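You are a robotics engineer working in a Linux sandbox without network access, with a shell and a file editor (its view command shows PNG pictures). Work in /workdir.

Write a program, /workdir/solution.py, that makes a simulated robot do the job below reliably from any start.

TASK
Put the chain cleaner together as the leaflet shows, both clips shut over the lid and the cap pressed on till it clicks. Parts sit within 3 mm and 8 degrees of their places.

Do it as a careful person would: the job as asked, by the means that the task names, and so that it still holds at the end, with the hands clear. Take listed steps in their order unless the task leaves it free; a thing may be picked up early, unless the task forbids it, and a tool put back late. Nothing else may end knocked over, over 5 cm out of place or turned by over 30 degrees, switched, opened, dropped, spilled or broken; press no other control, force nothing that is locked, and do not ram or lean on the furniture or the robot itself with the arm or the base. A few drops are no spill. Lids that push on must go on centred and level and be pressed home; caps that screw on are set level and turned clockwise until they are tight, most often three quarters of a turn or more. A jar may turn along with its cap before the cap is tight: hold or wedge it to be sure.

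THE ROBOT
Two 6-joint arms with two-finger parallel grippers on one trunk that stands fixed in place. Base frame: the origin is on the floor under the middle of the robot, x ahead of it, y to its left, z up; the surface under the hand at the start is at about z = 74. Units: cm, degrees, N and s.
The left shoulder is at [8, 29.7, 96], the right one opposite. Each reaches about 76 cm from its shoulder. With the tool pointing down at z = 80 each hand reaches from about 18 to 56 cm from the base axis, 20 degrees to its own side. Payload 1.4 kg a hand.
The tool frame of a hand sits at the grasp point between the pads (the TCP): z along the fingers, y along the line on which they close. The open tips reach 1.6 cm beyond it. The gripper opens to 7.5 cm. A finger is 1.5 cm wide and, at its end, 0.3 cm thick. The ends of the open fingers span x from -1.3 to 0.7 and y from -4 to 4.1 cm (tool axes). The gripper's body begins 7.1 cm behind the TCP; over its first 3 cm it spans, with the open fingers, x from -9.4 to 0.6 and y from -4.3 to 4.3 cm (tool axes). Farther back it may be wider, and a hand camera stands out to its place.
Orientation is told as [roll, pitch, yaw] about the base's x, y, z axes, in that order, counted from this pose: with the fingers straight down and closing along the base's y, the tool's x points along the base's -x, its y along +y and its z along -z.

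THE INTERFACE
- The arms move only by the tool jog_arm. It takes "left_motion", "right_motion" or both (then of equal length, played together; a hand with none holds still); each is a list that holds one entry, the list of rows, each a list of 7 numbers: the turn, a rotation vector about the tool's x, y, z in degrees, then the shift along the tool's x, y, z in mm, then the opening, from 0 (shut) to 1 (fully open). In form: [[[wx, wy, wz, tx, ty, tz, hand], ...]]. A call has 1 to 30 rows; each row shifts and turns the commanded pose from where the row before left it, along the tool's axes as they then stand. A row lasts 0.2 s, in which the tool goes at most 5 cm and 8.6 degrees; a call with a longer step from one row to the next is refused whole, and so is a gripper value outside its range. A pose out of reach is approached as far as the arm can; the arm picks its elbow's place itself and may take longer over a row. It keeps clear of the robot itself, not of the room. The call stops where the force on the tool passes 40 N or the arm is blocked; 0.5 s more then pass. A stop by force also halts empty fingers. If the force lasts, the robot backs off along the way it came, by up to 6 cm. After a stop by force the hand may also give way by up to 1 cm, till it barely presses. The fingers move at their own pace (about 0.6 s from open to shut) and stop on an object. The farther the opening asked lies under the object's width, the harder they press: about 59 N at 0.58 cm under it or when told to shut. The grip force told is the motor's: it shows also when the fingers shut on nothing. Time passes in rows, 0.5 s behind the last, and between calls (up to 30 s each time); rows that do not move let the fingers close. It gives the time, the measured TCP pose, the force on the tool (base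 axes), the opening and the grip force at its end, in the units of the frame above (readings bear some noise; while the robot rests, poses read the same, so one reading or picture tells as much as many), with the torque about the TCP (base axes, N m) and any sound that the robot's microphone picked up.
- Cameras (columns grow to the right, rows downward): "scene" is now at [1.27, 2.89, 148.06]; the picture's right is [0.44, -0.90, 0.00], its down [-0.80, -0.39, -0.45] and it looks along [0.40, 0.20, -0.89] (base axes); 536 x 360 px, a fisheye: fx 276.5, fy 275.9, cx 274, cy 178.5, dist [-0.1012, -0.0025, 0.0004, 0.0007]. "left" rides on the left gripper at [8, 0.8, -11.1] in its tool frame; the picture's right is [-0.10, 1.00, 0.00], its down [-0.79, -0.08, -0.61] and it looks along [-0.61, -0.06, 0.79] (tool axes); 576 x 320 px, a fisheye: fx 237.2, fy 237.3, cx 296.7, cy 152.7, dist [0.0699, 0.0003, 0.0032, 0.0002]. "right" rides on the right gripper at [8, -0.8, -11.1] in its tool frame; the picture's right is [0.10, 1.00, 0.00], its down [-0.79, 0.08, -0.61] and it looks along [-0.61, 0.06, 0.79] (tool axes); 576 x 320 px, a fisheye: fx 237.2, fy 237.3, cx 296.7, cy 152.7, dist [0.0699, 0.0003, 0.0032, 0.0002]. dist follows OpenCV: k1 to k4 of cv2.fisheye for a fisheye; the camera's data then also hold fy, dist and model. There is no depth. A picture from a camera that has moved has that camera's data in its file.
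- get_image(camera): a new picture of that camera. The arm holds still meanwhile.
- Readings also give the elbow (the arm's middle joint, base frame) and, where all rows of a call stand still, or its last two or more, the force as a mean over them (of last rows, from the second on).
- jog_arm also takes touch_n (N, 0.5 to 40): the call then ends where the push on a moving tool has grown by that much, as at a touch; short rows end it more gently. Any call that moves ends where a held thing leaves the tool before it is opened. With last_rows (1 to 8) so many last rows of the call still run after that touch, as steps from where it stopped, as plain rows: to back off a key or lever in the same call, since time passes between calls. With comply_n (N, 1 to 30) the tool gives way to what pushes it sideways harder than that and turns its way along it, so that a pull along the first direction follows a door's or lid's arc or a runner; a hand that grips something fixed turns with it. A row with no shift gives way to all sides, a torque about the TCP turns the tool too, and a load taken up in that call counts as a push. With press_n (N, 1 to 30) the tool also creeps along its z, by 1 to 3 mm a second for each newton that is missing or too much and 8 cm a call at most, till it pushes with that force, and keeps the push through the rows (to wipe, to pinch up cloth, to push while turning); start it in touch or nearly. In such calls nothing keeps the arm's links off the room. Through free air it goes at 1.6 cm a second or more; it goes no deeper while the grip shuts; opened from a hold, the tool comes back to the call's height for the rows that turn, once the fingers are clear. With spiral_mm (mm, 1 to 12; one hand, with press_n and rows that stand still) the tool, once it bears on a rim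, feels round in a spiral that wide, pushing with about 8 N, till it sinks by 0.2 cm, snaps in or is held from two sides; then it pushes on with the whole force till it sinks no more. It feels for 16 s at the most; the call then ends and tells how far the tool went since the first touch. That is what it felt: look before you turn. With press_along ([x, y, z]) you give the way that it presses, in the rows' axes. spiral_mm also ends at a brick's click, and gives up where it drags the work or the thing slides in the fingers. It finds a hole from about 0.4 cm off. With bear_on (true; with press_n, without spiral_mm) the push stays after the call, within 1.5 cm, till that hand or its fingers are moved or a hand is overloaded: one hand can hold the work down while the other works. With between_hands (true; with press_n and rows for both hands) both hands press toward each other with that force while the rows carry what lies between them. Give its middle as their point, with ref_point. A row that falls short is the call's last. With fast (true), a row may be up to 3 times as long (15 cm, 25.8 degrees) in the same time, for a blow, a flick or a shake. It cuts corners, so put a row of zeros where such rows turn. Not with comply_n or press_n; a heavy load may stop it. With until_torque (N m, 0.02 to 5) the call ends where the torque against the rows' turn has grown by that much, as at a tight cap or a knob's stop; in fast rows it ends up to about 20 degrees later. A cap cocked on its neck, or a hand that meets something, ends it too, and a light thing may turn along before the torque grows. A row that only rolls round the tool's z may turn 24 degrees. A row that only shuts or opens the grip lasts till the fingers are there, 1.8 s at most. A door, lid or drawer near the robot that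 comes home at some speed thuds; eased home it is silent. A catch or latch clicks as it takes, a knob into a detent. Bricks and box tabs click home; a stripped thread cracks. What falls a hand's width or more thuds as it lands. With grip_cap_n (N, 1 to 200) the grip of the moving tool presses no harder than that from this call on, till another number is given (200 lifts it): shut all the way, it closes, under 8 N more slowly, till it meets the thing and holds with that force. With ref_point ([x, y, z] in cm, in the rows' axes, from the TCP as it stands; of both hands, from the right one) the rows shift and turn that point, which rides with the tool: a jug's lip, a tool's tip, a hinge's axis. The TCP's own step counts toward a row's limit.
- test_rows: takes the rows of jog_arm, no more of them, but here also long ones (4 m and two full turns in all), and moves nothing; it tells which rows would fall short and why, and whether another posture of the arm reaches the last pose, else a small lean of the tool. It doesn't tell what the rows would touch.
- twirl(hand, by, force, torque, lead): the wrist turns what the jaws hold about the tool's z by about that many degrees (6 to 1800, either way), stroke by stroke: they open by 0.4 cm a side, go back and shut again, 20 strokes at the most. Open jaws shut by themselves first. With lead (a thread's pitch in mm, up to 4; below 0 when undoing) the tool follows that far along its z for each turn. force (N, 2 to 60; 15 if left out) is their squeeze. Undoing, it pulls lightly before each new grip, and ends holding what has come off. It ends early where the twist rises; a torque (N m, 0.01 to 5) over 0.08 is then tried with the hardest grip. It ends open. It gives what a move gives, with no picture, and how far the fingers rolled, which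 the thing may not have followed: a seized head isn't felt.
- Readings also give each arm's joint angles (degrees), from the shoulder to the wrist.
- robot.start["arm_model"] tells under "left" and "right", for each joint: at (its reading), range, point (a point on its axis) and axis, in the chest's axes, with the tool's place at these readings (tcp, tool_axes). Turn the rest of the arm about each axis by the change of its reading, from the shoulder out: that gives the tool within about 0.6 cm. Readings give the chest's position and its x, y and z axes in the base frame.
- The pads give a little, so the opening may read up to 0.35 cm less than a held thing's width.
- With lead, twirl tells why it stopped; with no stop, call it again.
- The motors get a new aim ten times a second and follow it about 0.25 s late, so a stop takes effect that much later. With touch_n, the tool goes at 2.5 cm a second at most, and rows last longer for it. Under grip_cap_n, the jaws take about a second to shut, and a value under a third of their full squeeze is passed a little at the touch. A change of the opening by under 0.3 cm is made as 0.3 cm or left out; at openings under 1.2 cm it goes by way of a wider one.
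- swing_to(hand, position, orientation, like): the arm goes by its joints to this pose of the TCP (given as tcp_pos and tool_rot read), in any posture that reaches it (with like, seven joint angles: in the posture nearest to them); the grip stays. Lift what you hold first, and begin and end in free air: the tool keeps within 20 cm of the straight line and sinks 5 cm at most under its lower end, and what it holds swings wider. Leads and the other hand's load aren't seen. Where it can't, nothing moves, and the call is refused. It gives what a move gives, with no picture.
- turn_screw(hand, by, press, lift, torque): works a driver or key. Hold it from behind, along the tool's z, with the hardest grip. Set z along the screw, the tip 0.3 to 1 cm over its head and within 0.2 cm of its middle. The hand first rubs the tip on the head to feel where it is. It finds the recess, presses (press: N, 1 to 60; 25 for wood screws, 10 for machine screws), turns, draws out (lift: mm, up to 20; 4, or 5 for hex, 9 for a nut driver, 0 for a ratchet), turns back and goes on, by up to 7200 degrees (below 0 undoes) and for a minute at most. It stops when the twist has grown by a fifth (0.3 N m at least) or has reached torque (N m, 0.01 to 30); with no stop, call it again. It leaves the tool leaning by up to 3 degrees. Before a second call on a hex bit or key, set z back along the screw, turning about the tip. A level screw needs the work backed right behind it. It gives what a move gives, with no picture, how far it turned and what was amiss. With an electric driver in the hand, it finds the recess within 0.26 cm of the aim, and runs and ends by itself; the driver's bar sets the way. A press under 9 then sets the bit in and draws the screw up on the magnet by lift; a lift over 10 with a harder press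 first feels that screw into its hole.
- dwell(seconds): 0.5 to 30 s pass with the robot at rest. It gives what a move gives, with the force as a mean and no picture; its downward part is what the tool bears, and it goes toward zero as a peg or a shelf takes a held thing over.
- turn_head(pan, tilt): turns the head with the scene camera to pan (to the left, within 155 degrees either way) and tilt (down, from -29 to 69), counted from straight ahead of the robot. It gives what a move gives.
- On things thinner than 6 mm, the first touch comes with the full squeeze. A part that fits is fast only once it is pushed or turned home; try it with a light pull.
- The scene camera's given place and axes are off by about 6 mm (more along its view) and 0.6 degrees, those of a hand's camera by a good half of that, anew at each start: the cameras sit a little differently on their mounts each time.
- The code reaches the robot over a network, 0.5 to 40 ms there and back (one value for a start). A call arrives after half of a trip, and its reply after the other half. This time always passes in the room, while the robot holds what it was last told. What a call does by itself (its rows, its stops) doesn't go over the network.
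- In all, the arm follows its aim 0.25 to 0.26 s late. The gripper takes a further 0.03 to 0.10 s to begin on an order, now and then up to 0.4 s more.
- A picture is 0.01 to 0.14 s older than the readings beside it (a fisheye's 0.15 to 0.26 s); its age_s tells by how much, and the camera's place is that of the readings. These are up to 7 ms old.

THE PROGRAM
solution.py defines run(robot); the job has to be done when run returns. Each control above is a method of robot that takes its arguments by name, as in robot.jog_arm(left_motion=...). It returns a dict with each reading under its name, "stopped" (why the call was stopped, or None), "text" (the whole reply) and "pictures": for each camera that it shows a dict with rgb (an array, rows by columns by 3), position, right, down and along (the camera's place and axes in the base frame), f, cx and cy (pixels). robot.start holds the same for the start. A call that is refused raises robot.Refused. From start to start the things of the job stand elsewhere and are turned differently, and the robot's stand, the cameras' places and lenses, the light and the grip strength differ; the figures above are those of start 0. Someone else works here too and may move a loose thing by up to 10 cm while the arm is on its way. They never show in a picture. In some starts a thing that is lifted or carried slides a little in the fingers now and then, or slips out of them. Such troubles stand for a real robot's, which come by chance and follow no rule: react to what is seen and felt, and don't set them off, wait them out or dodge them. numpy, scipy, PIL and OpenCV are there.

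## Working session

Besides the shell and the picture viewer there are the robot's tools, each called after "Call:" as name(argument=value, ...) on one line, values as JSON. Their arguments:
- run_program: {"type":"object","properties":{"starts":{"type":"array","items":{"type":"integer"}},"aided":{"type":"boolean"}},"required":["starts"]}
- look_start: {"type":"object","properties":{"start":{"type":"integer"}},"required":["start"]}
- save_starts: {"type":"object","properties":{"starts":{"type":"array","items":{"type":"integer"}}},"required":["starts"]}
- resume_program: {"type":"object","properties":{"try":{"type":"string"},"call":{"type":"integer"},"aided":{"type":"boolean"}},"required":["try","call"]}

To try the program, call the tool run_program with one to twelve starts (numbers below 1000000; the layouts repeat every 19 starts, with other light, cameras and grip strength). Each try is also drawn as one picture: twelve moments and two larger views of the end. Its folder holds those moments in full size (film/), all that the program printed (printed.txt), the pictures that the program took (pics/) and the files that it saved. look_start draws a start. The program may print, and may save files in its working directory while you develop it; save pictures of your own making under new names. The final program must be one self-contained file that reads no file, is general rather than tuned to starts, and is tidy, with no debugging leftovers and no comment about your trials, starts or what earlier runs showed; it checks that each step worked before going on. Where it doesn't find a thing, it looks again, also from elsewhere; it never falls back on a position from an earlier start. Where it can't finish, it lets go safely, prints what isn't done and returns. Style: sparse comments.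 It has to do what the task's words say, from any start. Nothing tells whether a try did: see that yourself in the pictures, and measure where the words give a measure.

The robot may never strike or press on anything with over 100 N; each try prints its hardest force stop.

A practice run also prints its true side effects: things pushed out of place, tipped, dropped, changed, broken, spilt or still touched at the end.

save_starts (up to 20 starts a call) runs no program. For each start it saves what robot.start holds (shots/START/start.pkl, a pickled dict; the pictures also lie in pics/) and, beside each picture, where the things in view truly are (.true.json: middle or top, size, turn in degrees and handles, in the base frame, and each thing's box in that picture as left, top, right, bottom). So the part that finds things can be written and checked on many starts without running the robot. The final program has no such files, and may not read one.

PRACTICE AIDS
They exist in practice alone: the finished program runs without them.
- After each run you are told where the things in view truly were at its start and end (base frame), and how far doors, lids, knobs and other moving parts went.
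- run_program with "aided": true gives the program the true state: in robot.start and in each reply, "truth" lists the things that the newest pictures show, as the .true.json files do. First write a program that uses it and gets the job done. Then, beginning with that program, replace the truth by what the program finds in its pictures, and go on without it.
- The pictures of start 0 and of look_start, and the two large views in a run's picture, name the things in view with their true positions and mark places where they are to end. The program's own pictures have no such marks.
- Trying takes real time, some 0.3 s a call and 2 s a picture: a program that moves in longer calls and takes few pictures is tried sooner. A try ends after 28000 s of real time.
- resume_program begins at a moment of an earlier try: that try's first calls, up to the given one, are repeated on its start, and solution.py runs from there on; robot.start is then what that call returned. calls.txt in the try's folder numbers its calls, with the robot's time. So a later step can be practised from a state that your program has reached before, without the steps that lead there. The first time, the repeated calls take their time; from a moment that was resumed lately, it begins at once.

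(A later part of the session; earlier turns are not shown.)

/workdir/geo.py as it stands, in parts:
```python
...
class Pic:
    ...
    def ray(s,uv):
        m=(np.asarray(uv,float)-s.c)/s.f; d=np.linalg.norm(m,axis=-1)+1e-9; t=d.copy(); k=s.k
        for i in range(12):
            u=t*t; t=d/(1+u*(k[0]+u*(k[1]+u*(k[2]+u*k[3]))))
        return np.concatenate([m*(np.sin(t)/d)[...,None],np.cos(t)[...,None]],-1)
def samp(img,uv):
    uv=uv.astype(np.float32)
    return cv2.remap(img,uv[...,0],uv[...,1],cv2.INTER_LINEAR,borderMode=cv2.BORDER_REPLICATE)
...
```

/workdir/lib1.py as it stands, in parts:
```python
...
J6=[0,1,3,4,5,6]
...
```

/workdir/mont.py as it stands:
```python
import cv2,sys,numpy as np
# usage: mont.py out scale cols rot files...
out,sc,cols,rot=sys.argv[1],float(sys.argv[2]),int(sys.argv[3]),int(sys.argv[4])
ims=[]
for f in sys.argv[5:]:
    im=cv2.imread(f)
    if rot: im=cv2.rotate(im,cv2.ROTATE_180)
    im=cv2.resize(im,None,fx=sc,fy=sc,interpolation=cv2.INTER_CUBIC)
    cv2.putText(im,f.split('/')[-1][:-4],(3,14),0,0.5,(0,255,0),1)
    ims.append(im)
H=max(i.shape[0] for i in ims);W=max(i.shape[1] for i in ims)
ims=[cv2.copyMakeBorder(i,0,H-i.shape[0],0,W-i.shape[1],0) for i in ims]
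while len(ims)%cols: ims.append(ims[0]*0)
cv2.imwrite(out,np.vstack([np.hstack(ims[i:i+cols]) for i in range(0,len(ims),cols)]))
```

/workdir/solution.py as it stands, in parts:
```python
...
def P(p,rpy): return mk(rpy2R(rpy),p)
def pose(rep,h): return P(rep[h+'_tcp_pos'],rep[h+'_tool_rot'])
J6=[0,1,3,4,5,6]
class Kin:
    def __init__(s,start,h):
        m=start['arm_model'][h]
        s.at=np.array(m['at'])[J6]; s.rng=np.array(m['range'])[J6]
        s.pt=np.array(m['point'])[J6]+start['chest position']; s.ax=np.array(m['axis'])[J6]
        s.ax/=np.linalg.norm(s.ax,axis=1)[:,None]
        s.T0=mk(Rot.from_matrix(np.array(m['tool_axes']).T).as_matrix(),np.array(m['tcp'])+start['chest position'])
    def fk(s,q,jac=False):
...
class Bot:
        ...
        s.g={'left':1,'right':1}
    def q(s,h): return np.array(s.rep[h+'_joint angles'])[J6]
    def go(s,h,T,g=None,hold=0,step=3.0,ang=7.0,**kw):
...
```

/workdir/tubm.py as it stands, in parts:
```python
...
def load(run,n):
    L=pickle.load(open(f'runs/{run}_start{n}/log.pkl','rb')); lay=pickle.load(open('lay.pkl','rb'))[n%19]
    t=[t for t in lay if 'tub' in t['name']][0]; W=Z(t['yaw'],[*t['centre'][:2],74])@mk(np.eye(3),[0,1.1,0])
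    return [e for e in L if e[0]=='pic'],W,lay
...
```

View /workdir/tmp/m.png

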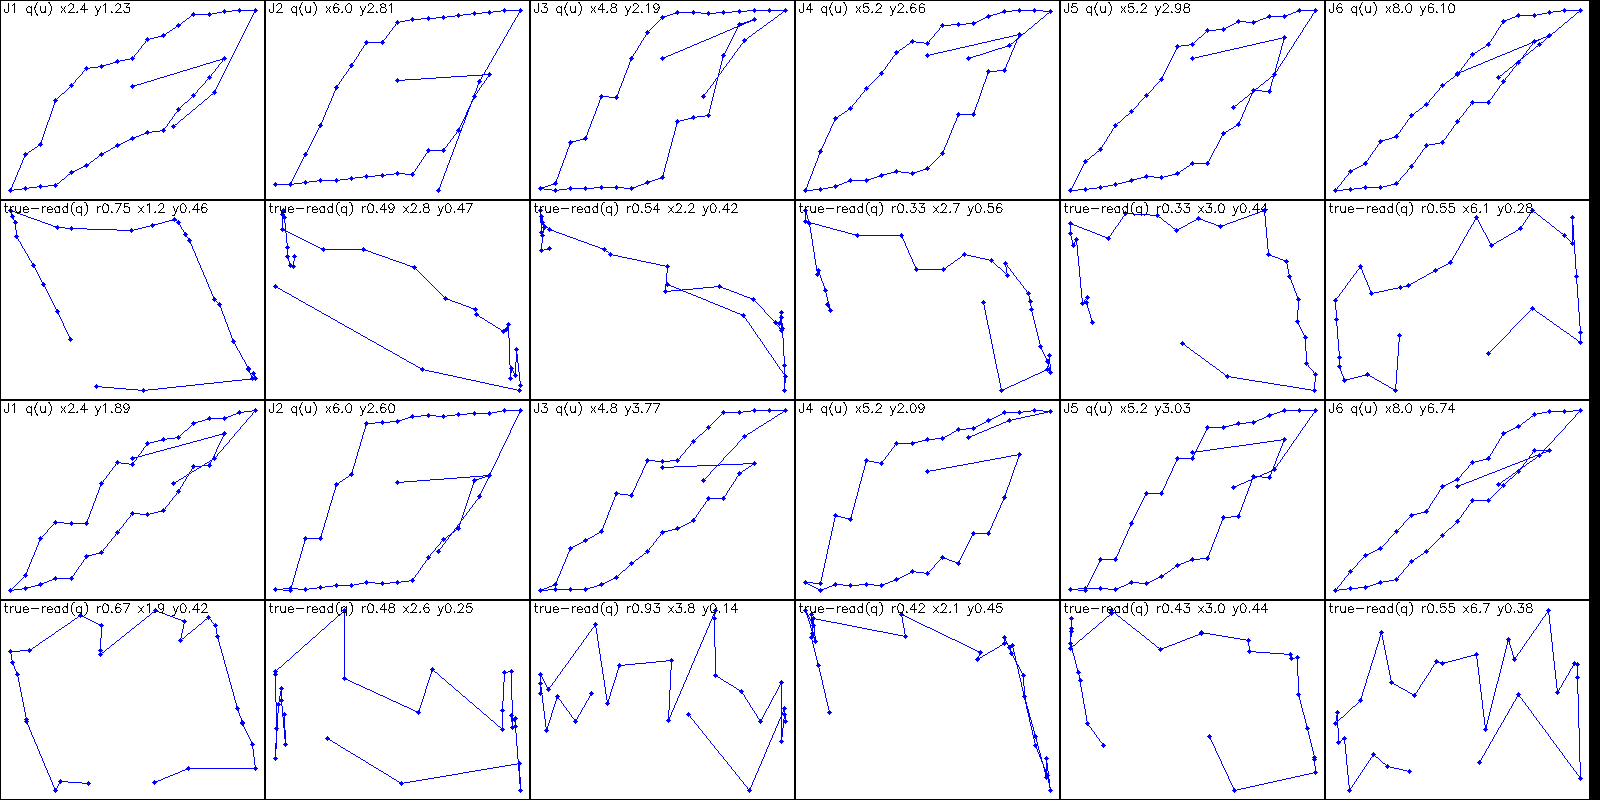

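```bash
cd /workdir
cat > t6.py <<'E'
from geo import *
import glob
K={'cleaner tub':(200,60,0),'magnet':(255,0,255),'sponge':(0,200,255),'brush':(0,0,0),'paddle':(0,160,160),'cleaner lid':(255,200,100),'black handle':(120,120,120),'filler':(0,100,255),'orange clip':(0,0,200)}
def chroma(c):
    l=np.log(c+6.); return np.stack([l[...,0]-l[...,1],l[...,2]-l[...,1],l.mean(-1)],-1)
ims=[np.full((520,520,3),255,np.uint8) for i in range(6)]
def dot(k,c,col):
    for v in c:
        cv2.circle(ims[k],(int(300+v[0]*200),int(300-v[1]*170)),1,col,-1)
        cv2.circle(ims[k+1],(int(300+v[2]*120),int(300-(v[1]-v[0])*110)),1,col,-1)
rng=np.random.default_rng(0)
for f in sorted(glob.glob('runs/00[5678]_start*/log.pkl')):
    W={}
    for e in pickle.load(open(f,'rb')):
        if e[0]!='pic' or not e[4]: continue
        pic=Pic(e[2]); C=chroma(pic.img); h,w=C.shape[:2]
        uv=np.stack(np.meshgrid(np.arange(0,w,4),np.arange(0,h,4)),-1).reshape(-1,2); d=pic.ray(uv)@pic.T[:3,:3].T; p=pic.T[:3,3]+d*((74-pic.T[2,3])/np.minimum(d[:,2],-1e-3))[:,None]
        m=(np.linalg.norm(p[:,:2]-[42,10],axis=1)<17)&(np.linalg.norm(uv-pic.c,axis=1)<250)
        if m.sum()<300: continue
        c=C[uv[m,1],uv[m,0]]; c=c[(c[:,0]-c[:,1]>0.3)]; wd=np.median(c,0); W.setdefault(e[1],[]).append(wd)
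        k=0 if e[1]=='scene' else 2
        dot(k,c[rng.integers(len(c),size=20)]-wd,(60,140,60))
        for t in e[4]:
            for name,col in K.items():
                if name in t['name'] and 'box' in t:
                    b=np.array(t['box'],float); u=(b[:2]+b[2:])/2+(b[2:]-b[:2])*rng.uniform(-.17,.17,(3,2))
                    dot(k,samp(C,u[:,None])[:,0]-wd,col)
    print(f[5:17],{c:(np.round(np.median(v,0),2).tolist(),np.round(np.std(v,0),2).tolist()) for c,v in W.items()})
for im in ims[:4]:
    for a in np.arange(-3,3,.5):
        s=(200,170) if im is ims[0] or im is ims[2] else (120,110)
        im[:,int(np.clip(300+a*s[0],0,519))][::4]=150; im[int(np.clip(300-a*s[1],0,519))][::4]=150
cv2.imwrite('tmp/m.png',np.vstack([np.hstack(ims[:2]),np.hstack(ims[2:4])]))
E
python3 t6.py
```

```text
005_start0/l {'left': ([0.25999999046325684, -0.36000001430511475, 4.429999828338623], [0.009999999776482582, 0.019999999552965164, 0.10000000149011612])}
005_start16/ {'left': ([0.18000000715255737, -0.28999999165534973, 4.510000228881836], [0.009999999776482582, 0.019999999552965164, 0.07000000029802322])}
006_start0/l {'scene': ([0.23999999463558197, -0.38999998569488525, 4.429999828338623], [0.0, 0.0, 0.009999999776482582])}
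006_start1/l {'scene': ([0.27000001072883606, -0.3499999940395355, 4.809999942779541], [0.0, 0.0, 0.0])}
006_start2/l {'scene': ([0.23999999463558197, -0.3499999940395355, 4.650000095367432], [0.0, 0.0, 0.009999999776482582])}
006_start3/l {'scene': ([0.20999999344348907, -0.30000001192092896, 4.46999979019165], [0.0, 0.0, 0.009999999776482582])}
006_start4/l {'scene': ([0.27000001072883606, -0.3799999952316284, 4.539999961853027], [0.0, 0.0, 0.009999999776482582])}
006_start5/l {'scene': ([0.30000001192092896, -0.41999998688697815, 4.369999885559082], [0.0, 0.0, 0.0])}
006_start6/l {'scene': ([0.3100000023841858, -0.3799999952316284, 4.349999904632568], [0.0, 0.0, 0.009999999776482582])}
006_start7/l {'scene': ([0.23999999463558197, -0.3700000047683716, 4.590000152587891], [0.0, 0.0, 0.009999999776482582])}
006_start8/l {'scene': ([0.25999999046325684, -0.3799999952316284, 4.480000019073486], [0.0, 0.0, 0.009999999776482582])}
006_start9/l {'scene': ([0.23999999463558197, -0.38999998569488525, 4.619999885559082], [0.0, 0.0, 0.019999999552965164])}
007_start10/ {'scene': ([0.27000001072883606, -0.3700000047683716, 4.550000190734863], [0.0, 0.0, 0.0])}
007_start11/ {'scene': ([0.25, -0.4399999976158142, 4.409999847412109], [0.0, 0.0, 0.009999999776482582])}
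007_start12/ {'scene': ([0.25999999046325684, -0.4300000071525574, 4.340000152587891], [0.0, 0.0, 0.009999999776482582])}
007_start13/ {'scene': ([0.23999999463558197, -0.4000000059604645, 4.639999866485596], [0.0, 0.0, 0.009999999776482582])}
007_start14/ {'scene': ([0.25999999046325684, -0.4399999976158142, 4.349999904632568], [0.0, 0.0, 0.009999999776482582])}
007_start15/ {'scene': ([0.25999999046325684, -0.4099999964237213, 4.519999980926514], [0.0, 0.0, 0.009999999776482582])}
007_start16/ {'scene': ([0.23999999463558197, -0.33000001311302185, 4.539999961853027], [0.0, 0.0, 0.009999999776482582])}
007_start17/ {'scene': ([0.25999999046325684, -0.38999998569488525, 4.409999847412109], [0.0, 0.0, 0.0])}
007_start18/ {'scene': ([0.05000000074505806, -0.27000001072883606, 4.590000152587891], [0.0, 0.0, 0.019999999552965164])}
008_start0/l {'left': ([0.25999999046325684, -0.36000001430511475, 4.409999847412109], [0.0, 0.0, 0.05000000074505806]), 'right': ([0.2199999988079071, -0.3400000035762787, 4.619999885559082], [0.0, 0.0, 0.05000000074505806])}
008_start16/ {'left': ([0.18000000715255737, -0.2800000011920929, 4.510000228881836], [0.0, 0.0, 0.05999999865889549]), 'right': ([0.23000000417232513, -0.33000001311302185, 4.510000228881836], [0.0, 0.0, 0.03999999910593033])}
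008_start3/l {'left': ([0.2199999988079071, -0.30000001192092896, 4.559999942779541], [0.0, 0.0, 0.029999999329447746]), 'right': ([0.2199999988079071, -0.3100000023841858, 4.53000020980835], [0.0, 0.0, 0.05000000074505806])}
008_start5/l {'left': ([0.28999999165534973, -0.4000000059604645, 4.460000038146973], [0.0, 0.0, 0.05000000074505806]), 'right': ([0.28999999165534973, -0.41999998688697815, 4.420000076293945], [0.0, 0.0, 0.05999999865889549])}
```

View /workdir/tmp/m.png

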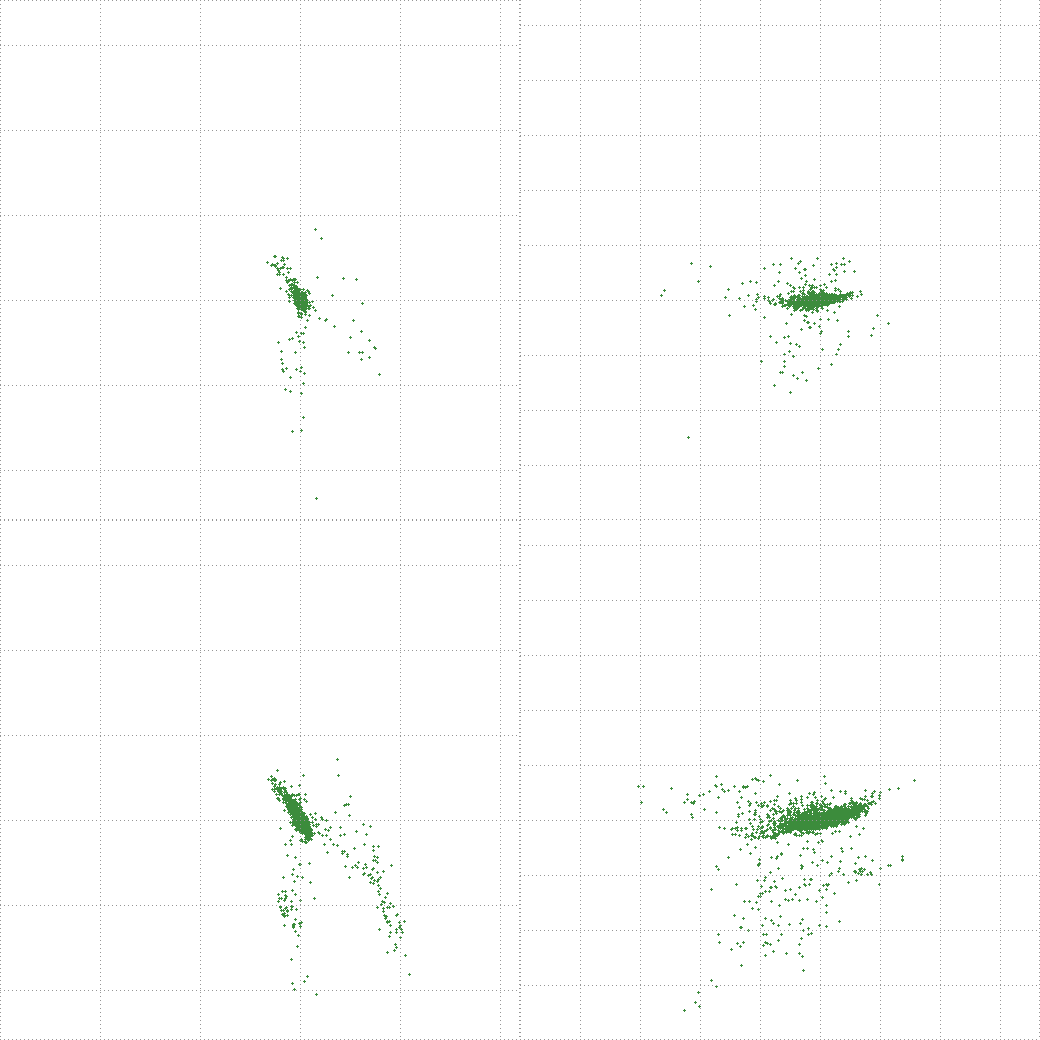

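```bash
cd /workdir && python3 -c "
import pickle
e=[e for e in pickle.load(open('runs/007_start18/log.pkl','rb')) if e[0]=='pic'][0]; print(e[4][0])
"; python3 mont.py tmp/m.png 1 3 0 $(for n in 007_start18 006_start1 007_start12 006_start5 007_start16 006_start3; do ls runs/$n/pics/*scene.png | sed -n 2p; done)
```

```text
{'name': 'blue cleaner tub', 'centre': [43.2, 18.4, 76.4], 'size': [15.0, 6.6, 4.8], 'yaw': -160.0, 'tilt': 0, 'foot_top_z': [74.0, 78.8]}
```

View /workdir/tmp/m.png

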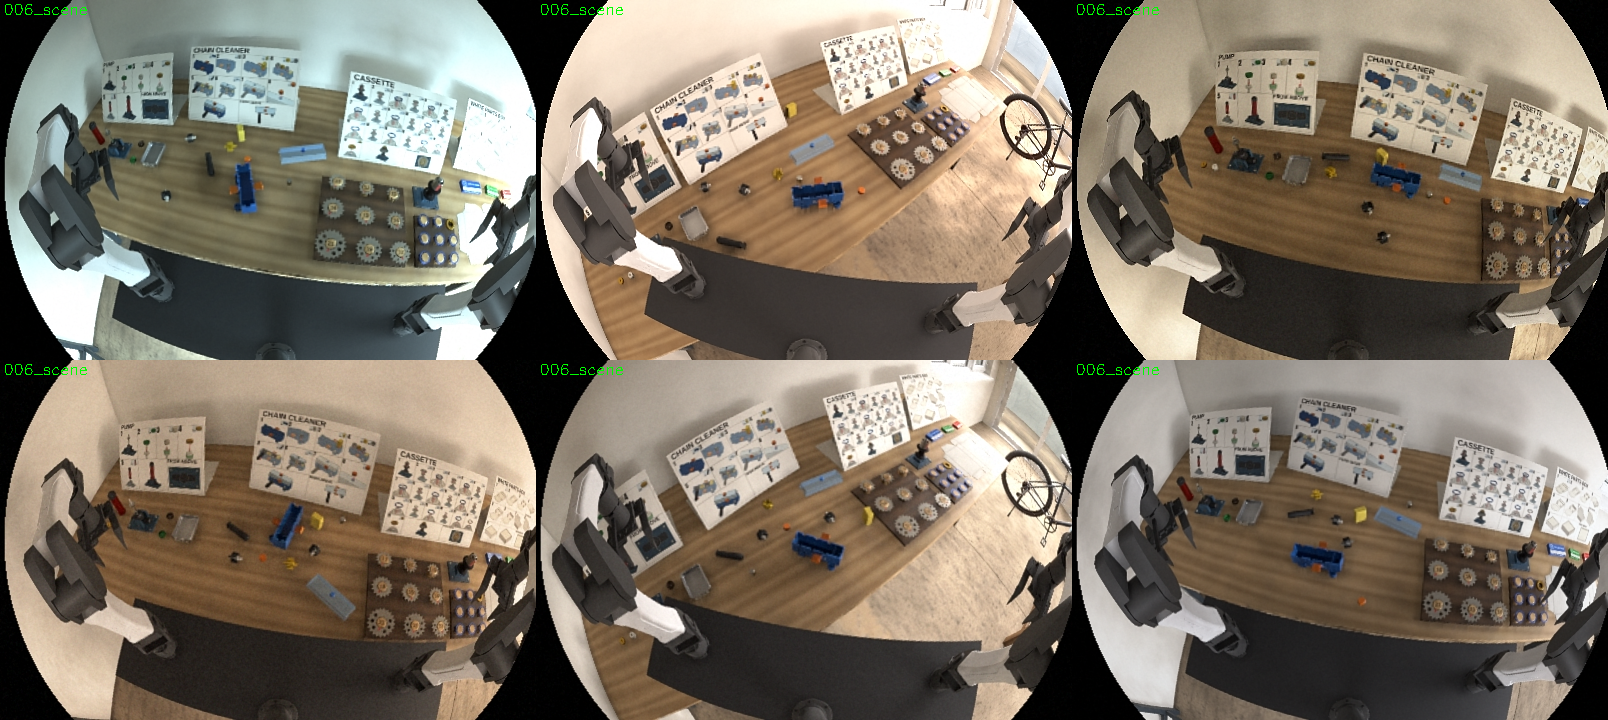

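```bash
mkdir -p /workdir/src && cd /workdir && cat > src/a_base.py <<'E'
"""Assembles the chain cleaner.

Models of the parts are fitted to edges in the pictures. One Kalman filter holds the
places of the parts together with the errors of the arms and cameras. The left hand
does the work; the right one watches from the side and fetches what lies on its side.
Lengths are in cm, angles in degrees unless a name says otherwise.
"""
import cv2
import numpy as np
from scipy import ndimage
from scipy.spatial import ConvexHull
from scipy.spatial.transform import Rotation

TABLE = 74.0
HANDS = ("left", "right")
DOWN = np.diag([-1.0, 1.0, -1.0])


class Failed(Exception):
    """A step did not work."""


def unit(v):
    return v / (np.linalg.norm(v, axis=-1, keepdims=True) + 1e-12)


def rot(rotvec):
    return cv2.Rodrigues(np.asarray(rotvec, float))[0]


def rotvec(R):
    return Rotation.from_matrix(R).as_rotvec()


def pose(R=None, p=(0, 0, 0)):
    T = np.eye(4)
    if R is not None:
        T[:3, :3] = R
    T[:3, 3] = p
    return T


def shift(x=0.0, y=0.0, z=0.0):
    return pose(None, (x, y, z))


def turn(x=0.0, y=0.0, z=0.0):
    return pose(rot(np.radians([x, y, z])))


def inv(T):
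    return pose(T[:3, :3].T, -T[:3, :3].T @ T[:3, 3])


def apply(T, p):
    return p @ T[:3, :3].T + T[:3, 3]


def twist(v):
    return pose(rot(v[3:]), v[:3])


def adjoint(T):
    R, (x, y, z) = T[:3, :3], T[:3, 3]
    A = np.zeros((6, 6))
    A[:3, :3] = A[3:, 3:] = R
    A[:3, 3:] = np.array([[0, -z, y], [z, 0, -x], [-y, x, 0]]) @ R
    return A


def yaw_of(T):
    return np.degrees(np.arctan2(T[1, 0] - T[0, 1], T[0, 0] + T[1, 1]))


def wrap(angle, period=360.0):
    return (angle + period / 2) % period - period / 2


def sigmoid(x):
    return 1 / (1 + np.exp(-np.clip(x, -30, 30)))


def sample(image, uv):
    uv = np.asarray(uv, np.float32)
    flat = uv.reshape(-1, 2)
    flat = np.pad(flat, ((0, 256 - len(flat) % 256), (0, 0))).reshape(-1, 256, 2)
    out = cv2.remap(image, flat, None, cv2.INTER_LINEAR, borderMode=cv2.BORDER_REPLICATE)
    return out.reshape(-1, *image.shape[2:])[:uv.size // 2].reshape(uv.shape[:-1] + image.shape[2:])
E
cat > src/b_shapes.py <<'E'


# ---------------------------------------------------------------- shapes

def box(x0, x1, y0, y1, z0, z1):
    return np.array([[x, y, z] for x in (x0, x1) for y in (y0, y1) for z in (z0, z1)], float)


def lathe(profile, at=(0, 0, 0), axis=2, n=24):
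    a = (np.arange(n) + 0.5) * 2 * np.pi / n
    rings = [np.c_[1.004 * r * np.cos(a), 1.004 * r * np.sin(a), np.full(n, h)] for r, h in profile]
    return np.roll(np.concatenate(rings), axis + 1, 1) + at


def tube(inner, outer, height, at, n=20):
    a = np.arange(n + 1) * 2 * np.pi / n
    return [np.array([[r * np.cos(t), r * np.sin(t), z] for r in (inner, outer) for t in a[i:i + 2]
                      for z in (0, height)]) + at for i in range(n)]


class Solid:
    """A union of convex pieces of one colour, with points along its edges."""

    def __init__(self, colour, pieces, keep=None, step=0.17):
        self.colour, self.corners = colour, np.concatenate(pieces)
        planes, edges = [], []
        for v in pieces:
            hull = ConvexHull(v)
            eq = hull.equations
            face = (np.abs(eq[:, None] - eq[None]).max(2) < 1e-5).argmax(1)
            planes.append(eq[np.unique(face)])
            for i, k in np.ndindex(hull.neighbors.shape):
                j = hull.neighbors[i, k]
                if i < j and face[i] != face[j]:
                    a, b = v[np.delete(hull.simplices[i], k)]
                    n = max(1, round(np.linalg.norm(b - a) / step))
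                    along = a + (np.arange(n)[:, None] + 0.5) / n * (b - a)
                    edges.append(np.c_[along, np.tile(np.r_[unit(b - a), eq[i, :3], eq[j, :3]], (n, 1))])
        self.planes = np.concatenate(planes)
        self.starts = np.cumsum([0] + [len(p) for p in planes[:-1]])
        self.centre = (self.corners.min(0) + self.corners.max(0)) / 2
        self.radius = np.linalg.norm(self.corners - self.centre, axis=1).max()
        edges = np.concatenate(edges)
        p, _, n1, n2 = np.split(edges, 4, 1)
        real = np.ones(len(p), bool) if keep is None else keep(p)
        for a, b in ((n1, n2), (n2, n1)):
            real &= self.distance(p + 0.01 * unit(b - a * (a * b).sum(1, keepdims=True)) - 0.002 * a) > 0
        self.points, self.tangents, self.n1, self.n2 = np.split(edges[real], 4, 1)

    def distance(self, p):
        return np.maximum.reduceat(p @ self.planes[:, :3].T + self.planes[:, 3], self.starts, 1).min(1)

    def hit(self, eye, rays):
        """How far along each ray the solid begins, in lengths of that ray."""
        out = np.full(len(rays), np.inf)
        near = np.linalg.norm(np.cross(unit(rays), self.centre - eye), axis=1) < self.radius
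        if near.any():
            slope = rays[near] @ self.planes[:, :3].T + 1e-12
            t = -(self.planes[:, :3] @ eye + self.planes[:, 3]) / slope
            enter = np.maximum.reduceat(np.where(slope < 0, t, 0), self.starts, 1)
            leave = np.minimum.reduceat(np.where(slope > 0, t, 1e9), self.starts, 1)
            out[near] = np.where(enter < leave, enter, np.inf).min(1)
        return out

    def edges(self, eye, creases=True):
        """Edge points that face the eye: place, outward direction, and whether on an outline."""
        view = self.points - eye
        a, b = (view * self.n1).sum(1), (view * self.n2).sum(1)
        outline = a * b < 0
        k = outline | (creases & (a < 0) & ((self.n1 * self.n2).sum(1) < 0.8))
        out = unit(np.cross(view[k], self.tangents[k]))
        out *= np.where((out * (self.n1 + self.n2)[k]).sum(1) < 0, -1, 1)[:, None]
        lift = np.where(outline[k, None], out, (self.n1 + self.n2)[k])
        return self.points[k] + 0.004 * lift, out, outline[k]
E
cat > src/c_models.py <<'E'


RIM = 4.8
NOTCHES = (-5.0, -1.1, 2.8)
CUP = (5.5, -3.3)
SLOT = -4.2
D = dict(nw=0.38, nd=1.05, ew=0.72, ed=1.05, dx=4.85, dt=0.15, dh=3.6, cx=5.5, cy=-3.3, cr=1.12, ci=0.87, ch=1.4,
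         sx=-4.2, sw=1.25, sd=0.76, s1=2.5, si=0.95, sn=0.5, sl=0.28, w=2.2, t=0.3, h=4.8,
         br=1.6, bw=0.95, hr=0.8, hw=1.0, ar=0.45, aw=1.8, pr=0.3, pw=2.2, qr=1.58, qw=0.95,
         h0=-4.45, hr0=0.75, h1=-3.9, hr1=1.1, h2=3.2, hr2=0.9, h3=3.45, hr3=0.7, hz=1.1, kw=0.4, kz0=0.3, kz1=1.9, tw=0.8, t0=4.15, t1=4.45, tz0=0.1, tz1=2.3,
         lx=7.5, ly=2.2, lz=2.8, mx=7.8, my=2.5, mz=0.7, mg=0.7, nr=0.7, nz=3.7,
         cw=1.1, c0=-0.2, c1=2.6, ct=0.15, ck=0.7, ckt=0.3, cpy=2.7, cpz=3.4, cc=0.8,
         fx=0.6, fz=1.6, fb=-0.55, fb1=-3.8, ft0=0.27, ft1=0.55, ft2=2.1, fy=0.0, fy2=0.0, fx2=0.6, sx1=1.0, sy1=1.8, sz1=5.4, mr=0.8, mh=2.2, pr1=1.05, ph=1.3, pr2=0.95)


def make_models(d):
    g = type("o", (), d)
    w, t, h = g.w, g.t, g.h
    P = [box(-7.5, 7.5, -w, w, 0, 0.3), box(g.dx - g.dt, g.dx + g.dt, -w + .1, w - .1, 0, g.dh)]
    xs = [-7.5] + [n + s * g.nw for n in NOTCHES for s in (-1, 1)] + [7.5]
    for s in (-1, 1):
        P += [box(-7.5, 7.5, s * (w - t), s * w, 0, h - g.nd), box(s * (7.5 - t), s * 7.5, -w, w, 0, h - g.ed)]
        P += [box(xs[i], xs[i + 1], s * (w - t), s * w, h - g.nd - .1, h) for i in (0, 2, 4, 6)]
        P += [box(s * (7.5 - t), s * 7.5, k * g.ew, k * w, h - g.ed - .1, h) for k in (-1, 1)]
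        P += [box(g.sx + s * g.si, g.sx + s * g.sw, -w - g.sd, -w + .1, 0, g.s1),
              box(g.sx + s * g.sn, g.sx + s * g.sw, -w - g.sd, -w - g.sd + g.sl, 0, g.s1)]
    P += tube(g.ci, g.cr, g.ch, (g.cx, g.cy, 0))
    axle = [lathe([(r, -y), (r, y)], axis=1, n=16) for r, y in ((g.ar, g.aw), (g.pr, g.pw))]
    M = dict(tub=[Solid("blue", P)])
    M["brush"] = [Solid("black", [lathe([(g.br, -g.bw), (g.br, g.bw)], axis=1)]),
                  Solid("pale", axle + [lathe([(g.hr, -g.hw), (g.hr, g.hw)], axis=1)])]
    M["paddle"] = [Solid("yellow", axle + [lathe([(g.qr, -g.qw), (g.qr, g.qw)], axis=1)])]
    M["sponge"] = [Solid("yellow", [box(-g.sx1, g.sx1, -g.sy1, g.sy1, 0, g.sz1)])]
    M["magnet"] = [Solid("metal", [lathe([(g.mr, 0), (g.mr, g.mh)])])]
    M["cap"] = [Solid("orange", [lathe([(g.pr1, 0), (g.pr1, g.ph - 0.1), (g.pr2, g.ph)])])]
    M["handle"] = [Solid("black", [lathe([(g.hr0, g.h0), (g.hr1, g.h1), (g.hr2, g.h2), (g.hr3, g.h3)], (0, 0, g.hz), 1),
                                   box(-g.kw, g.kw, g.h3 - .2, g.t0 + .1, g.kz0, g.kz1), box(-g.tw, g.tw, g.t0, g.t1, g.tz0, g.tz1)])]
    skirt = [box(-g.mx, g.mx, s * g.mg, s * g.my, 0, g.mz) for s in (-1, 1)]
    M["lid"] = [Solid("clear", skirt + [box(-g.lx, g.lx, -g.ly, g.ly, g.mz - .1, g.lz)]),
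                Solid("blue", [lathe([(g.nr, g.lz), (g.nr, g.nz)])])]
    M["clip"] = [Solid("orange", [box(-g.cw, g.cw, -g.ct, g.ct, g.c0, g.c1), box(-g.cw, g.cw, -g.ck, g.ct, g.c1 - g.ckt, g.c1)])]

    def plate(outline):
        return np.array([[x, y, z] for x, z in outline
                         for y in (np.interp(z, (-5.5, g.fz), (g.fy2, g.fy)), np.interp(z, (-5.5, -1, g.fz), (g.ft2, g.ft1, g.ft0)))])
    fx1 = np.interp(-1, (-5.5, g.fz), (g.fx2, g.fx))
    F = [plate([(g.fx, g.fz), (g.fb, g.fz), (g.fb1, -1), (fx1, -1)]),
         plate([(fx1, -1), (g.fb1, -1), (-9.4, -5.5), (g.fx2, -5.5)]),
         plate([(-5, -2), (-9.6, -3.8), (-9.6, -5.5), (-5, -5.5)]), box(-9.6, 0.6, 0, 2.1, -7, -5.5)]
    for name, s in (("finger+", 1), ("finger-", -1)):
        M[name] = [Solid("grey", [f * (1, s, 1) for f in F], keep=lambda p: (p[:, 2] > -5.2) & (p[:, 0] > -3.7))]
    M["palm"] = [Solid(None, [box(-9.6, 0.9, -4.5, 4.5, -9, -6), lathe([(3.2, -9), (3.2, -24)], (-4.4, 0, 0), n=10)])]
    return M


MODELS = make_models(D)
E
cat > src/d_picture.py <<'E'


# ---------------------------------------------------------------- pictures

class Picture:
    """A fisheye picture, with colours told relative to the table's wood."""

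    def __init__(self, data, wood=None):
        self.focal = np.array([data["f"], data["fy"]], float)
        self.middle = np.array([data["cx"], data["cy"]], float)
        self.dist = np.array(data["dist"], float)
        self.lens = np.zeros(4)
        axes = np.array([data["right"], data["down"], data["along"]]).T
        self.given = pose(Rotation.from_matrix(axes).as_matrix(), data["position"])
        self.rgb = cv2.GaussianBlur(data["rgb"].astype(np.float32), (0, 0), 0.6)
        self.size = np.array(self.rgb.shape[1::-1])
        log = np.log(self.rgb + 6)
        tone = np.dstack([log[..., 0] - log[..., 1], log[..., 2] - log[..., 1], log.mean(2)])
        self.wood = self.find_wood(tone, wood)
        self.red, self.blue, self.light = np.moveaxis(tone - self.wood, 2, 0)
        self.maps = {}

    def find_wood(self, tone, known):
        uv = np.mgrid[:self.size[0]:4, :self.size[1]:4].reshape(2, -1).T
        spot = on_plane(self.given, self.ray(uv), TABLE)
        uv = uv[(np.linalg.norm(spot[:, :2] - (43, 10), axis=1) < 22) & self.shows(uv)]
        tones = tone[uv[:, 1], uv[:, 0]]
        if known is None:
            tones = tones[tones[:, 0] - tones[:, 1] > 0.15]
        else:
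            tones = tones[np.abs(tones[:, :2] - known[:2]).max(1) < 0.12]
        if len(tones) < 200:
            return np.array([0.24, -0.36, 4.5], np.float32) if known is None else known
        wood = np.median(tones, 0)
        return wood if known is None else np.r_[known[:2], wood[2]]

    def project(self, p, lens=None):
        lens = self.lens if lens is None else lens
        r = np.hypot(p[..., 0], p[..., 1]) + 1e-9
        t = np.arctan2(r, p[..., 2])
        return p[..., :2] * (t * self.stretch(t, lens) / r)[..., None] * self.focal + self.middle + lens[2:]

    def stretch(self, t, lens):
        k, u = self.dist, t * t
        return 1 + lens[0] + u * (k[0] + lens[1] + u * (k[1] + u * (k[2] + u * k[3])))

    def ray(self, uv):
        m = (np.asarray(uv, float) - self.middle - self.lens[2:]) / self.focal
        d = np.linalg.norm(m, axis=-1) + 1e-9
        t = d
        for _ in range(8):
            t = np.minimum(d / self.stretch(t, self.lens), 1.6)
        return np.concatenate([m * (np.sin(t) / d)[..., None], np.cos(t)[..., None]], -1)

    def shows(self, uv, border=3):
        inside = ((uv >= border) & (uv < self.size - border - 1)).all(-1)
        return inside & (np.linalg.norm(uv - self.middle, axis=-1) < 255)

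    def likeness(self, colour):
        if colour not in self.maps:
            self.maps[colour] = self.classify(colour).astype(np.float32)
        return self.maps[colour]

    def classify(self, colour):
        red, blue, light = self.red, self.blue, self.light
        cool = blue - red

        def over(value, limit, soft):
            return sigmoid((value - limit) / soft)

        if colour == "blue":
            return over(cool, 0.85, 0.1)
        if colour == "clear":
            return over(cool, 0.42, 0.06) * over(-cool, -1.5, 0.1) * over(light, -0.45, 0.1)
        if colour == "yellow":
            return over(-blue - 1.5 * red, 0.2, 0.04) * over(-red, -0.08, 0.03) * over(-blue, 0.03, 0.03)
        if colour == "orange":
            return over(red, 0.17, 0.03) * over(-blue, -0.1, 0.05)
        if colour == "wood":
            return over(-np.abs(red + 0.6 * blue), -0.1, 0.02) * over(-np.abs(blue), -0.2, 0.03) * over(light, -0.9, 0.1)
        plain = over(cool, 0.22, 0.05) * over(-cool, -0.9, 0.08)
        if colour == "black":
            return over(cool, 0.12, 0.05) * over(-cool, -0.9, 0.08) * over(-light, 0.5, 0.1)
        if colour == "pale":
            return over(cool, 0.15, 0.05) * over(-cool, -0.9, 0.08) * over(light, -0.4, 0.1)
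        if colour == "grey":
            return plain * over(-light, -0.3, 0.1)
        return plain

    def find_edges(self, uv, normal, reach, colour, outline):
        """The best edge within reach along each normal: its offset and a weight."""
        s = np.arange(-reach - 2, reach + 2.01, 0.5)
        path = uv[:, None] + s[None, :, None] * normal[:, None]
        rgb, like = sample(self.rgb, path), sample(self.likeness(colour), path)
        step, hue = rgb[:, 5:-3] - rgb[:, 3:-5], unit(rgb[:, 4:-4] + 5)
        before, after, s = like[:, :-8], like[:, 8:], s[4:-4]
        if colour == "metal":
            fits = np.ones_like(before)
        else:
            fits = np.where(outline[:, None], before * (1 - 0.85 * after), before * after)
            step -= 0.6 * outline[:, None, None] * hue * (step * hue).sum(2, keepdims=True)
        g = np.linalg.norm(step, axis=2)
        score = np.zeros_like(g)
        score[:, 1:-1] = (g[:, 1:-1] >= g[:, 2:]) & (g[:, 1:-1] > g[:, :-2])
        score *= fits * g * g / (g * g + 40)
        i = np.arange(len(uv))
        j = (score * np.sqrt(g) * np.exp(-0.7 * (s / reach) ** 2)).argmax(1).clip(1, len(s) - 2)
        a, b, c = g[i, j - 1], g[i, j], g[i, j + 1]
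        return s[j] + 0.25 * np.clip((a - c) / (a - 2 * b + c - 1e-6), -1, 1), score[i, j] * (score[i, j] > 0.12)


def on_plane(camera, rays, z):
    d = rays @ camera[:3, :3].T
    return camera[:3, 3] + d * ((z - camera[2, 3]) / np.minimum(d[..., 2:], -1e-3))
E
cat > src/e_kin.py <<'E'


# ---------------------------------------------------------------- arms

JOINTS = [0, 1, 3, 4, 5, 6]


class Kinematics:
    def __init__(self, start, hand):
        model = start["arm_model"][hand]
        chest = np.array(start["chest position"])
        self.at = np.array(model["at"])[JOINTS]
        self.low, self.high = np.array(model["range"], float)[JOINTS].T
        self.points = np.array(model["point"])[JOINTS] + chest
        self.axes = unit(np.array(model["axis"])[JOINTS])
        self.tool = pose(Rotation.from_matrix(np.array(model["tool_axes"]).T).as_matrix(), model["tcp"] + chest)
        self.square = np.array([0, 0, 90, 0, 90, 0.0])
        axes, points, tool = self.chain(self.square)
        wrist = np.array([points[4, 0], points[0, 1], points[5, 2]])
        self.foot, self.shoulder = points[0, :2], points[1, ::2] - (points[0, 0], 0)
        self.links = np.diff(np.r_[points[1:4], [wrist]][:, ::2], axis=0) @ (1, -1j)
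        self.wrist, self.level = apply(inv(tool), wrist), tool[:3, :3]
        self.signs = np.sign(axes.sum(1))

    def chain(self, q):
        T, axes, points = np.eye(4), [], []
        for a, p, angle in zip(self.axes, self.points, np.radians(q - self.at)):
            axes.append(T[:3, :3] @ a)
            points.append(apply(T, p))
            R = rot(a * angle)
            T = T @ pose(R, p - R @ p)
        return np.array(axes), np.array(points), T @ self.tool

    def forward(self, q):
        return self.chain(q)[2]

    def jacobian(self, q, about=None):
        """Motion of a point (the TCP if none is given) and turn in radians, for each joint's degree."""
        axes, points, T = self.chain(q)
        about = T[:3, 3] if about is None else about
        return np.r_[np.cross(axes, about - points).T, axes.T] * np.pi / 180

    def gravity(self, q):
        axes, p, T = self.chain(q)
        masses = ((1.3, (p[1] + p[2]) / 2), (1.0, (p[2] + p[3]) / 2), (0.45, (p[3] + p[4]) / 2),
                  (0.4, p[5]), (0.8, apply(T, np.array([-3.5, 0, -11]))))
        moment = [sum(m * (c - p[j]) for m, c in masses[max(j - 1, 0):]) for j in range(6)]
        return (np.cross(moment, (0, 0, -0.0981)) * axes).sum(1)

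    def inverse(self, T, margin=0.0):
        """The elbow-up joint angles for a pose, or None."""
        wrist = apply(T, self.wrist)
        dx, dy = wrist[:2] - self.foot
        azimuth = np.arctan2(dy, dx)
        R = rot((0, 0, -azimuth)) @ T[:3, :3] @ self.level.T
        pitch, side, roll = np.arctan2(-R[2, 0], R[0, 0]), np.arcsin(R[1, 0].clip(-1, 1)), np.arctan2(-R[1, 2], R[1, 1])
        goal = (np.array([np.hypot(dx, dy), wrist[2]]) - self.shoulder) @ (1, -1j) - self.links[2] * np.exp(1j * pitch)
        (a, b), d = np.abs(self.links[:2]), abs(goal)
        if not abs(a - b) + 1 < d < (a + b) * np.cos(np.radians(4 + margin)):
            return None
        upper = a * np.exp(1j * (np.angle(goal) - np.arccos((a * a + d * d - b * b) / (2 * a * d))))
        lean, fore = np.angle(upper / self.links[0]), np.angle((goal - upper) / self.links[1])
        q = self.square + self.signs * wrap(np.degrees([azimuth, lean, fore - lean, pitch - fore, side, roll]))
        return q if ((q > self.low + margin) & (q < self.high - margin)).all() else None

    def read(self, reply, hand):
        """Joint angles, sharpened with the finer reading of the tool's place."""
        q = np.array(reply[hand + "_joint angles"])[JOINTS]
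        R = Rotation.from_euler("xyz", reply[hand + "_tool_rot"], degrees=True).as_matrix() @ DOWN
        T = self.forward(q)
        weight = np.repeat([1 / 0.006, 1 / np.radians(0.03)], 3)
        J = self.jacobian(q) * weight[:, None]
        miss = np.r_[reply[hand + "_tcp_pos"] - T[:3, 3], rotvec(R @ T[:3, :3].T)] * weight
        return q + np.linalg.solve(J.T @ J + np.eye(6) / 0.03 ** 2, J.T @ miss)
E
cat > build.sh <<'E'
#!/bin/bash
cd /workdir; cat src/[a-y]_*.py > core.py
if [ "$1" = final ]; then cp core.py solution.py; else cat core.py ${1:-dev.py} > solution.py; fi
E
chmod +x build.sh; cat src/[a-y]_*.py > core.py; cat > t7.py <<'E'
import time,pickle; t=time.time()
from core import *
print(time.time()-t); np.set_printoptions(precision=3,suppress=True,linewidth=170)
s=pickle.load(open('shots/0/start.pkl','rb'))
for h in HANDS:
    k=Kinematics(s,h); rng=np.random.default_rng(0); E=[]
    for i in range(300):
        q=rng.uniform([-50,0,35,-60,30,-100],[60,70,130,85,150,100]); r=k.inverse(k.forward(q))
        if r is not None: E.append(np.abs(r-q).max())
    print(h,len(E),np.median(E),np.max(E),k.links,k.wrist)
# stiffness and command offset from the force readings
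for n in (0,6):
  L=[e for e in pickle.load(open(f'runs/012_start{n}/log.pkl','rb')) if e[0]=='go' and len(e)>4]; k=Kinematics(pickle.load(open(f'shots/{n}/start.pkl','rb')),'left')
  for j in range(6):
    G=[e for e in L if e[4]==j]; q=np.array([k.read(e[3],'left') for e in G]); u=np.array([e[5] for e in G])
    tau=np.array([k.jacobian(a).T@np.r_[np.array(e[3]['left_ft_force'])/100,e[3]['left_torque']]*180/np.pi for a,e in zip(q,G)])
    c=np.polyfit((u-q)[:,j],tau[:,j],1); print(n,j,'Nm/deg,off',c,'zero at',round(-c[1]/c[0],2),'res',np.std(np.polyval(c,(u-q)[:,j])-tau[:,j]).round(3),'lag',(u-q)[3:,j].min().round(2),(u-q)[3:,j].max().round(2),'g',k.gravity(q[0])[j].round(2))
print({n:[(len(s.points),len(s.planes)) for s in m] for n,m in MODELS.items()})
E
python3 t7.py
```

```text
1.0051720142364502
left 300 0.007694176644932327 0.05563434818630242 [-0.   -26.402j 24.501 -5.995j  7.399 -0.001j] [ -4.4    -0.002 -16.629]
right 300 0.009982842520408042 0.05651762794547466 [-0.   -26.397j 24.498 -6.004j  7.399 -0.004j] [ -4.404   0.005 -16.635]
0 0 Nm/deg,off [-0.616 -0.047] zero at -0.08 res 0.206 lag -0.82 0.54 g 0.0
0 1 Nm/deg,off [-0.088 -0.22 ] zero at -2.5 res 0.329 lag -2.12 1.56 g 9.6
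0 2 Nm/deg,off [-1.668 -0.86 ] zero at -0.52 res 0.508 lag -1.44 0.97 g 4.91
0 3 Nm/deg,off [-0.11   0.384] zero at 3.51 res 0.407 lag -1.81 1.06 g -0.04
0 4 Nm/deg,off [-0.126 -0.03 ] zero at -0.24 res 0.085 lag -1.35 1.39 g 0.01
0 5 Nm/deg,off [-0.115 -0.011] zero at -0.1 res 0.036 lag -1.09 1.15 g 0.0
6 0 Nm/deg,off [-0.644 -0.035] zero at -0.06 res 0.229 lag -0.42 0.54 g 0.0
6 1 Nm/deg,off [-0.21  -0.376] zero at -1.79 res 0.276 lag -2.12 1.65 g 9.04
6 2 Nm/deg,off [-1.942 -0.106] zero at -0.05 res 0.531 lag -1.16 1.14 g 4.82
6 3 Nm/deg,off [-0.354  0.085] zero at 0.24 res 0.352 lag -1.84 1.62 g -0.04
6 4 Nm/deg,off [-0.067 -0.072] zero at -1.08 res 0.087 lag -1.29 1.11 g 0.0
6 5 Nm/deg,off [-0.103  0.011] zero at 0.11 res 0.038 lag -1.06 1.11 g 0.0
{'tub': [(2078, 252)], 'brush': [(360, 26), (624, 62)], 'paddle': [(648, 62)], 'sponge': [(260, 6)], 'magnet': [(360, 26)], 'cap': [(288, 50)], 'handle': [(1366, 86)], 'lid': [(972, 18), (168, 26)], 'clip': [(170, 12)], 'finger+': [(145, 24)], 'finger-': [(145, 24)], 'palm': [(1532, 18)]}
```

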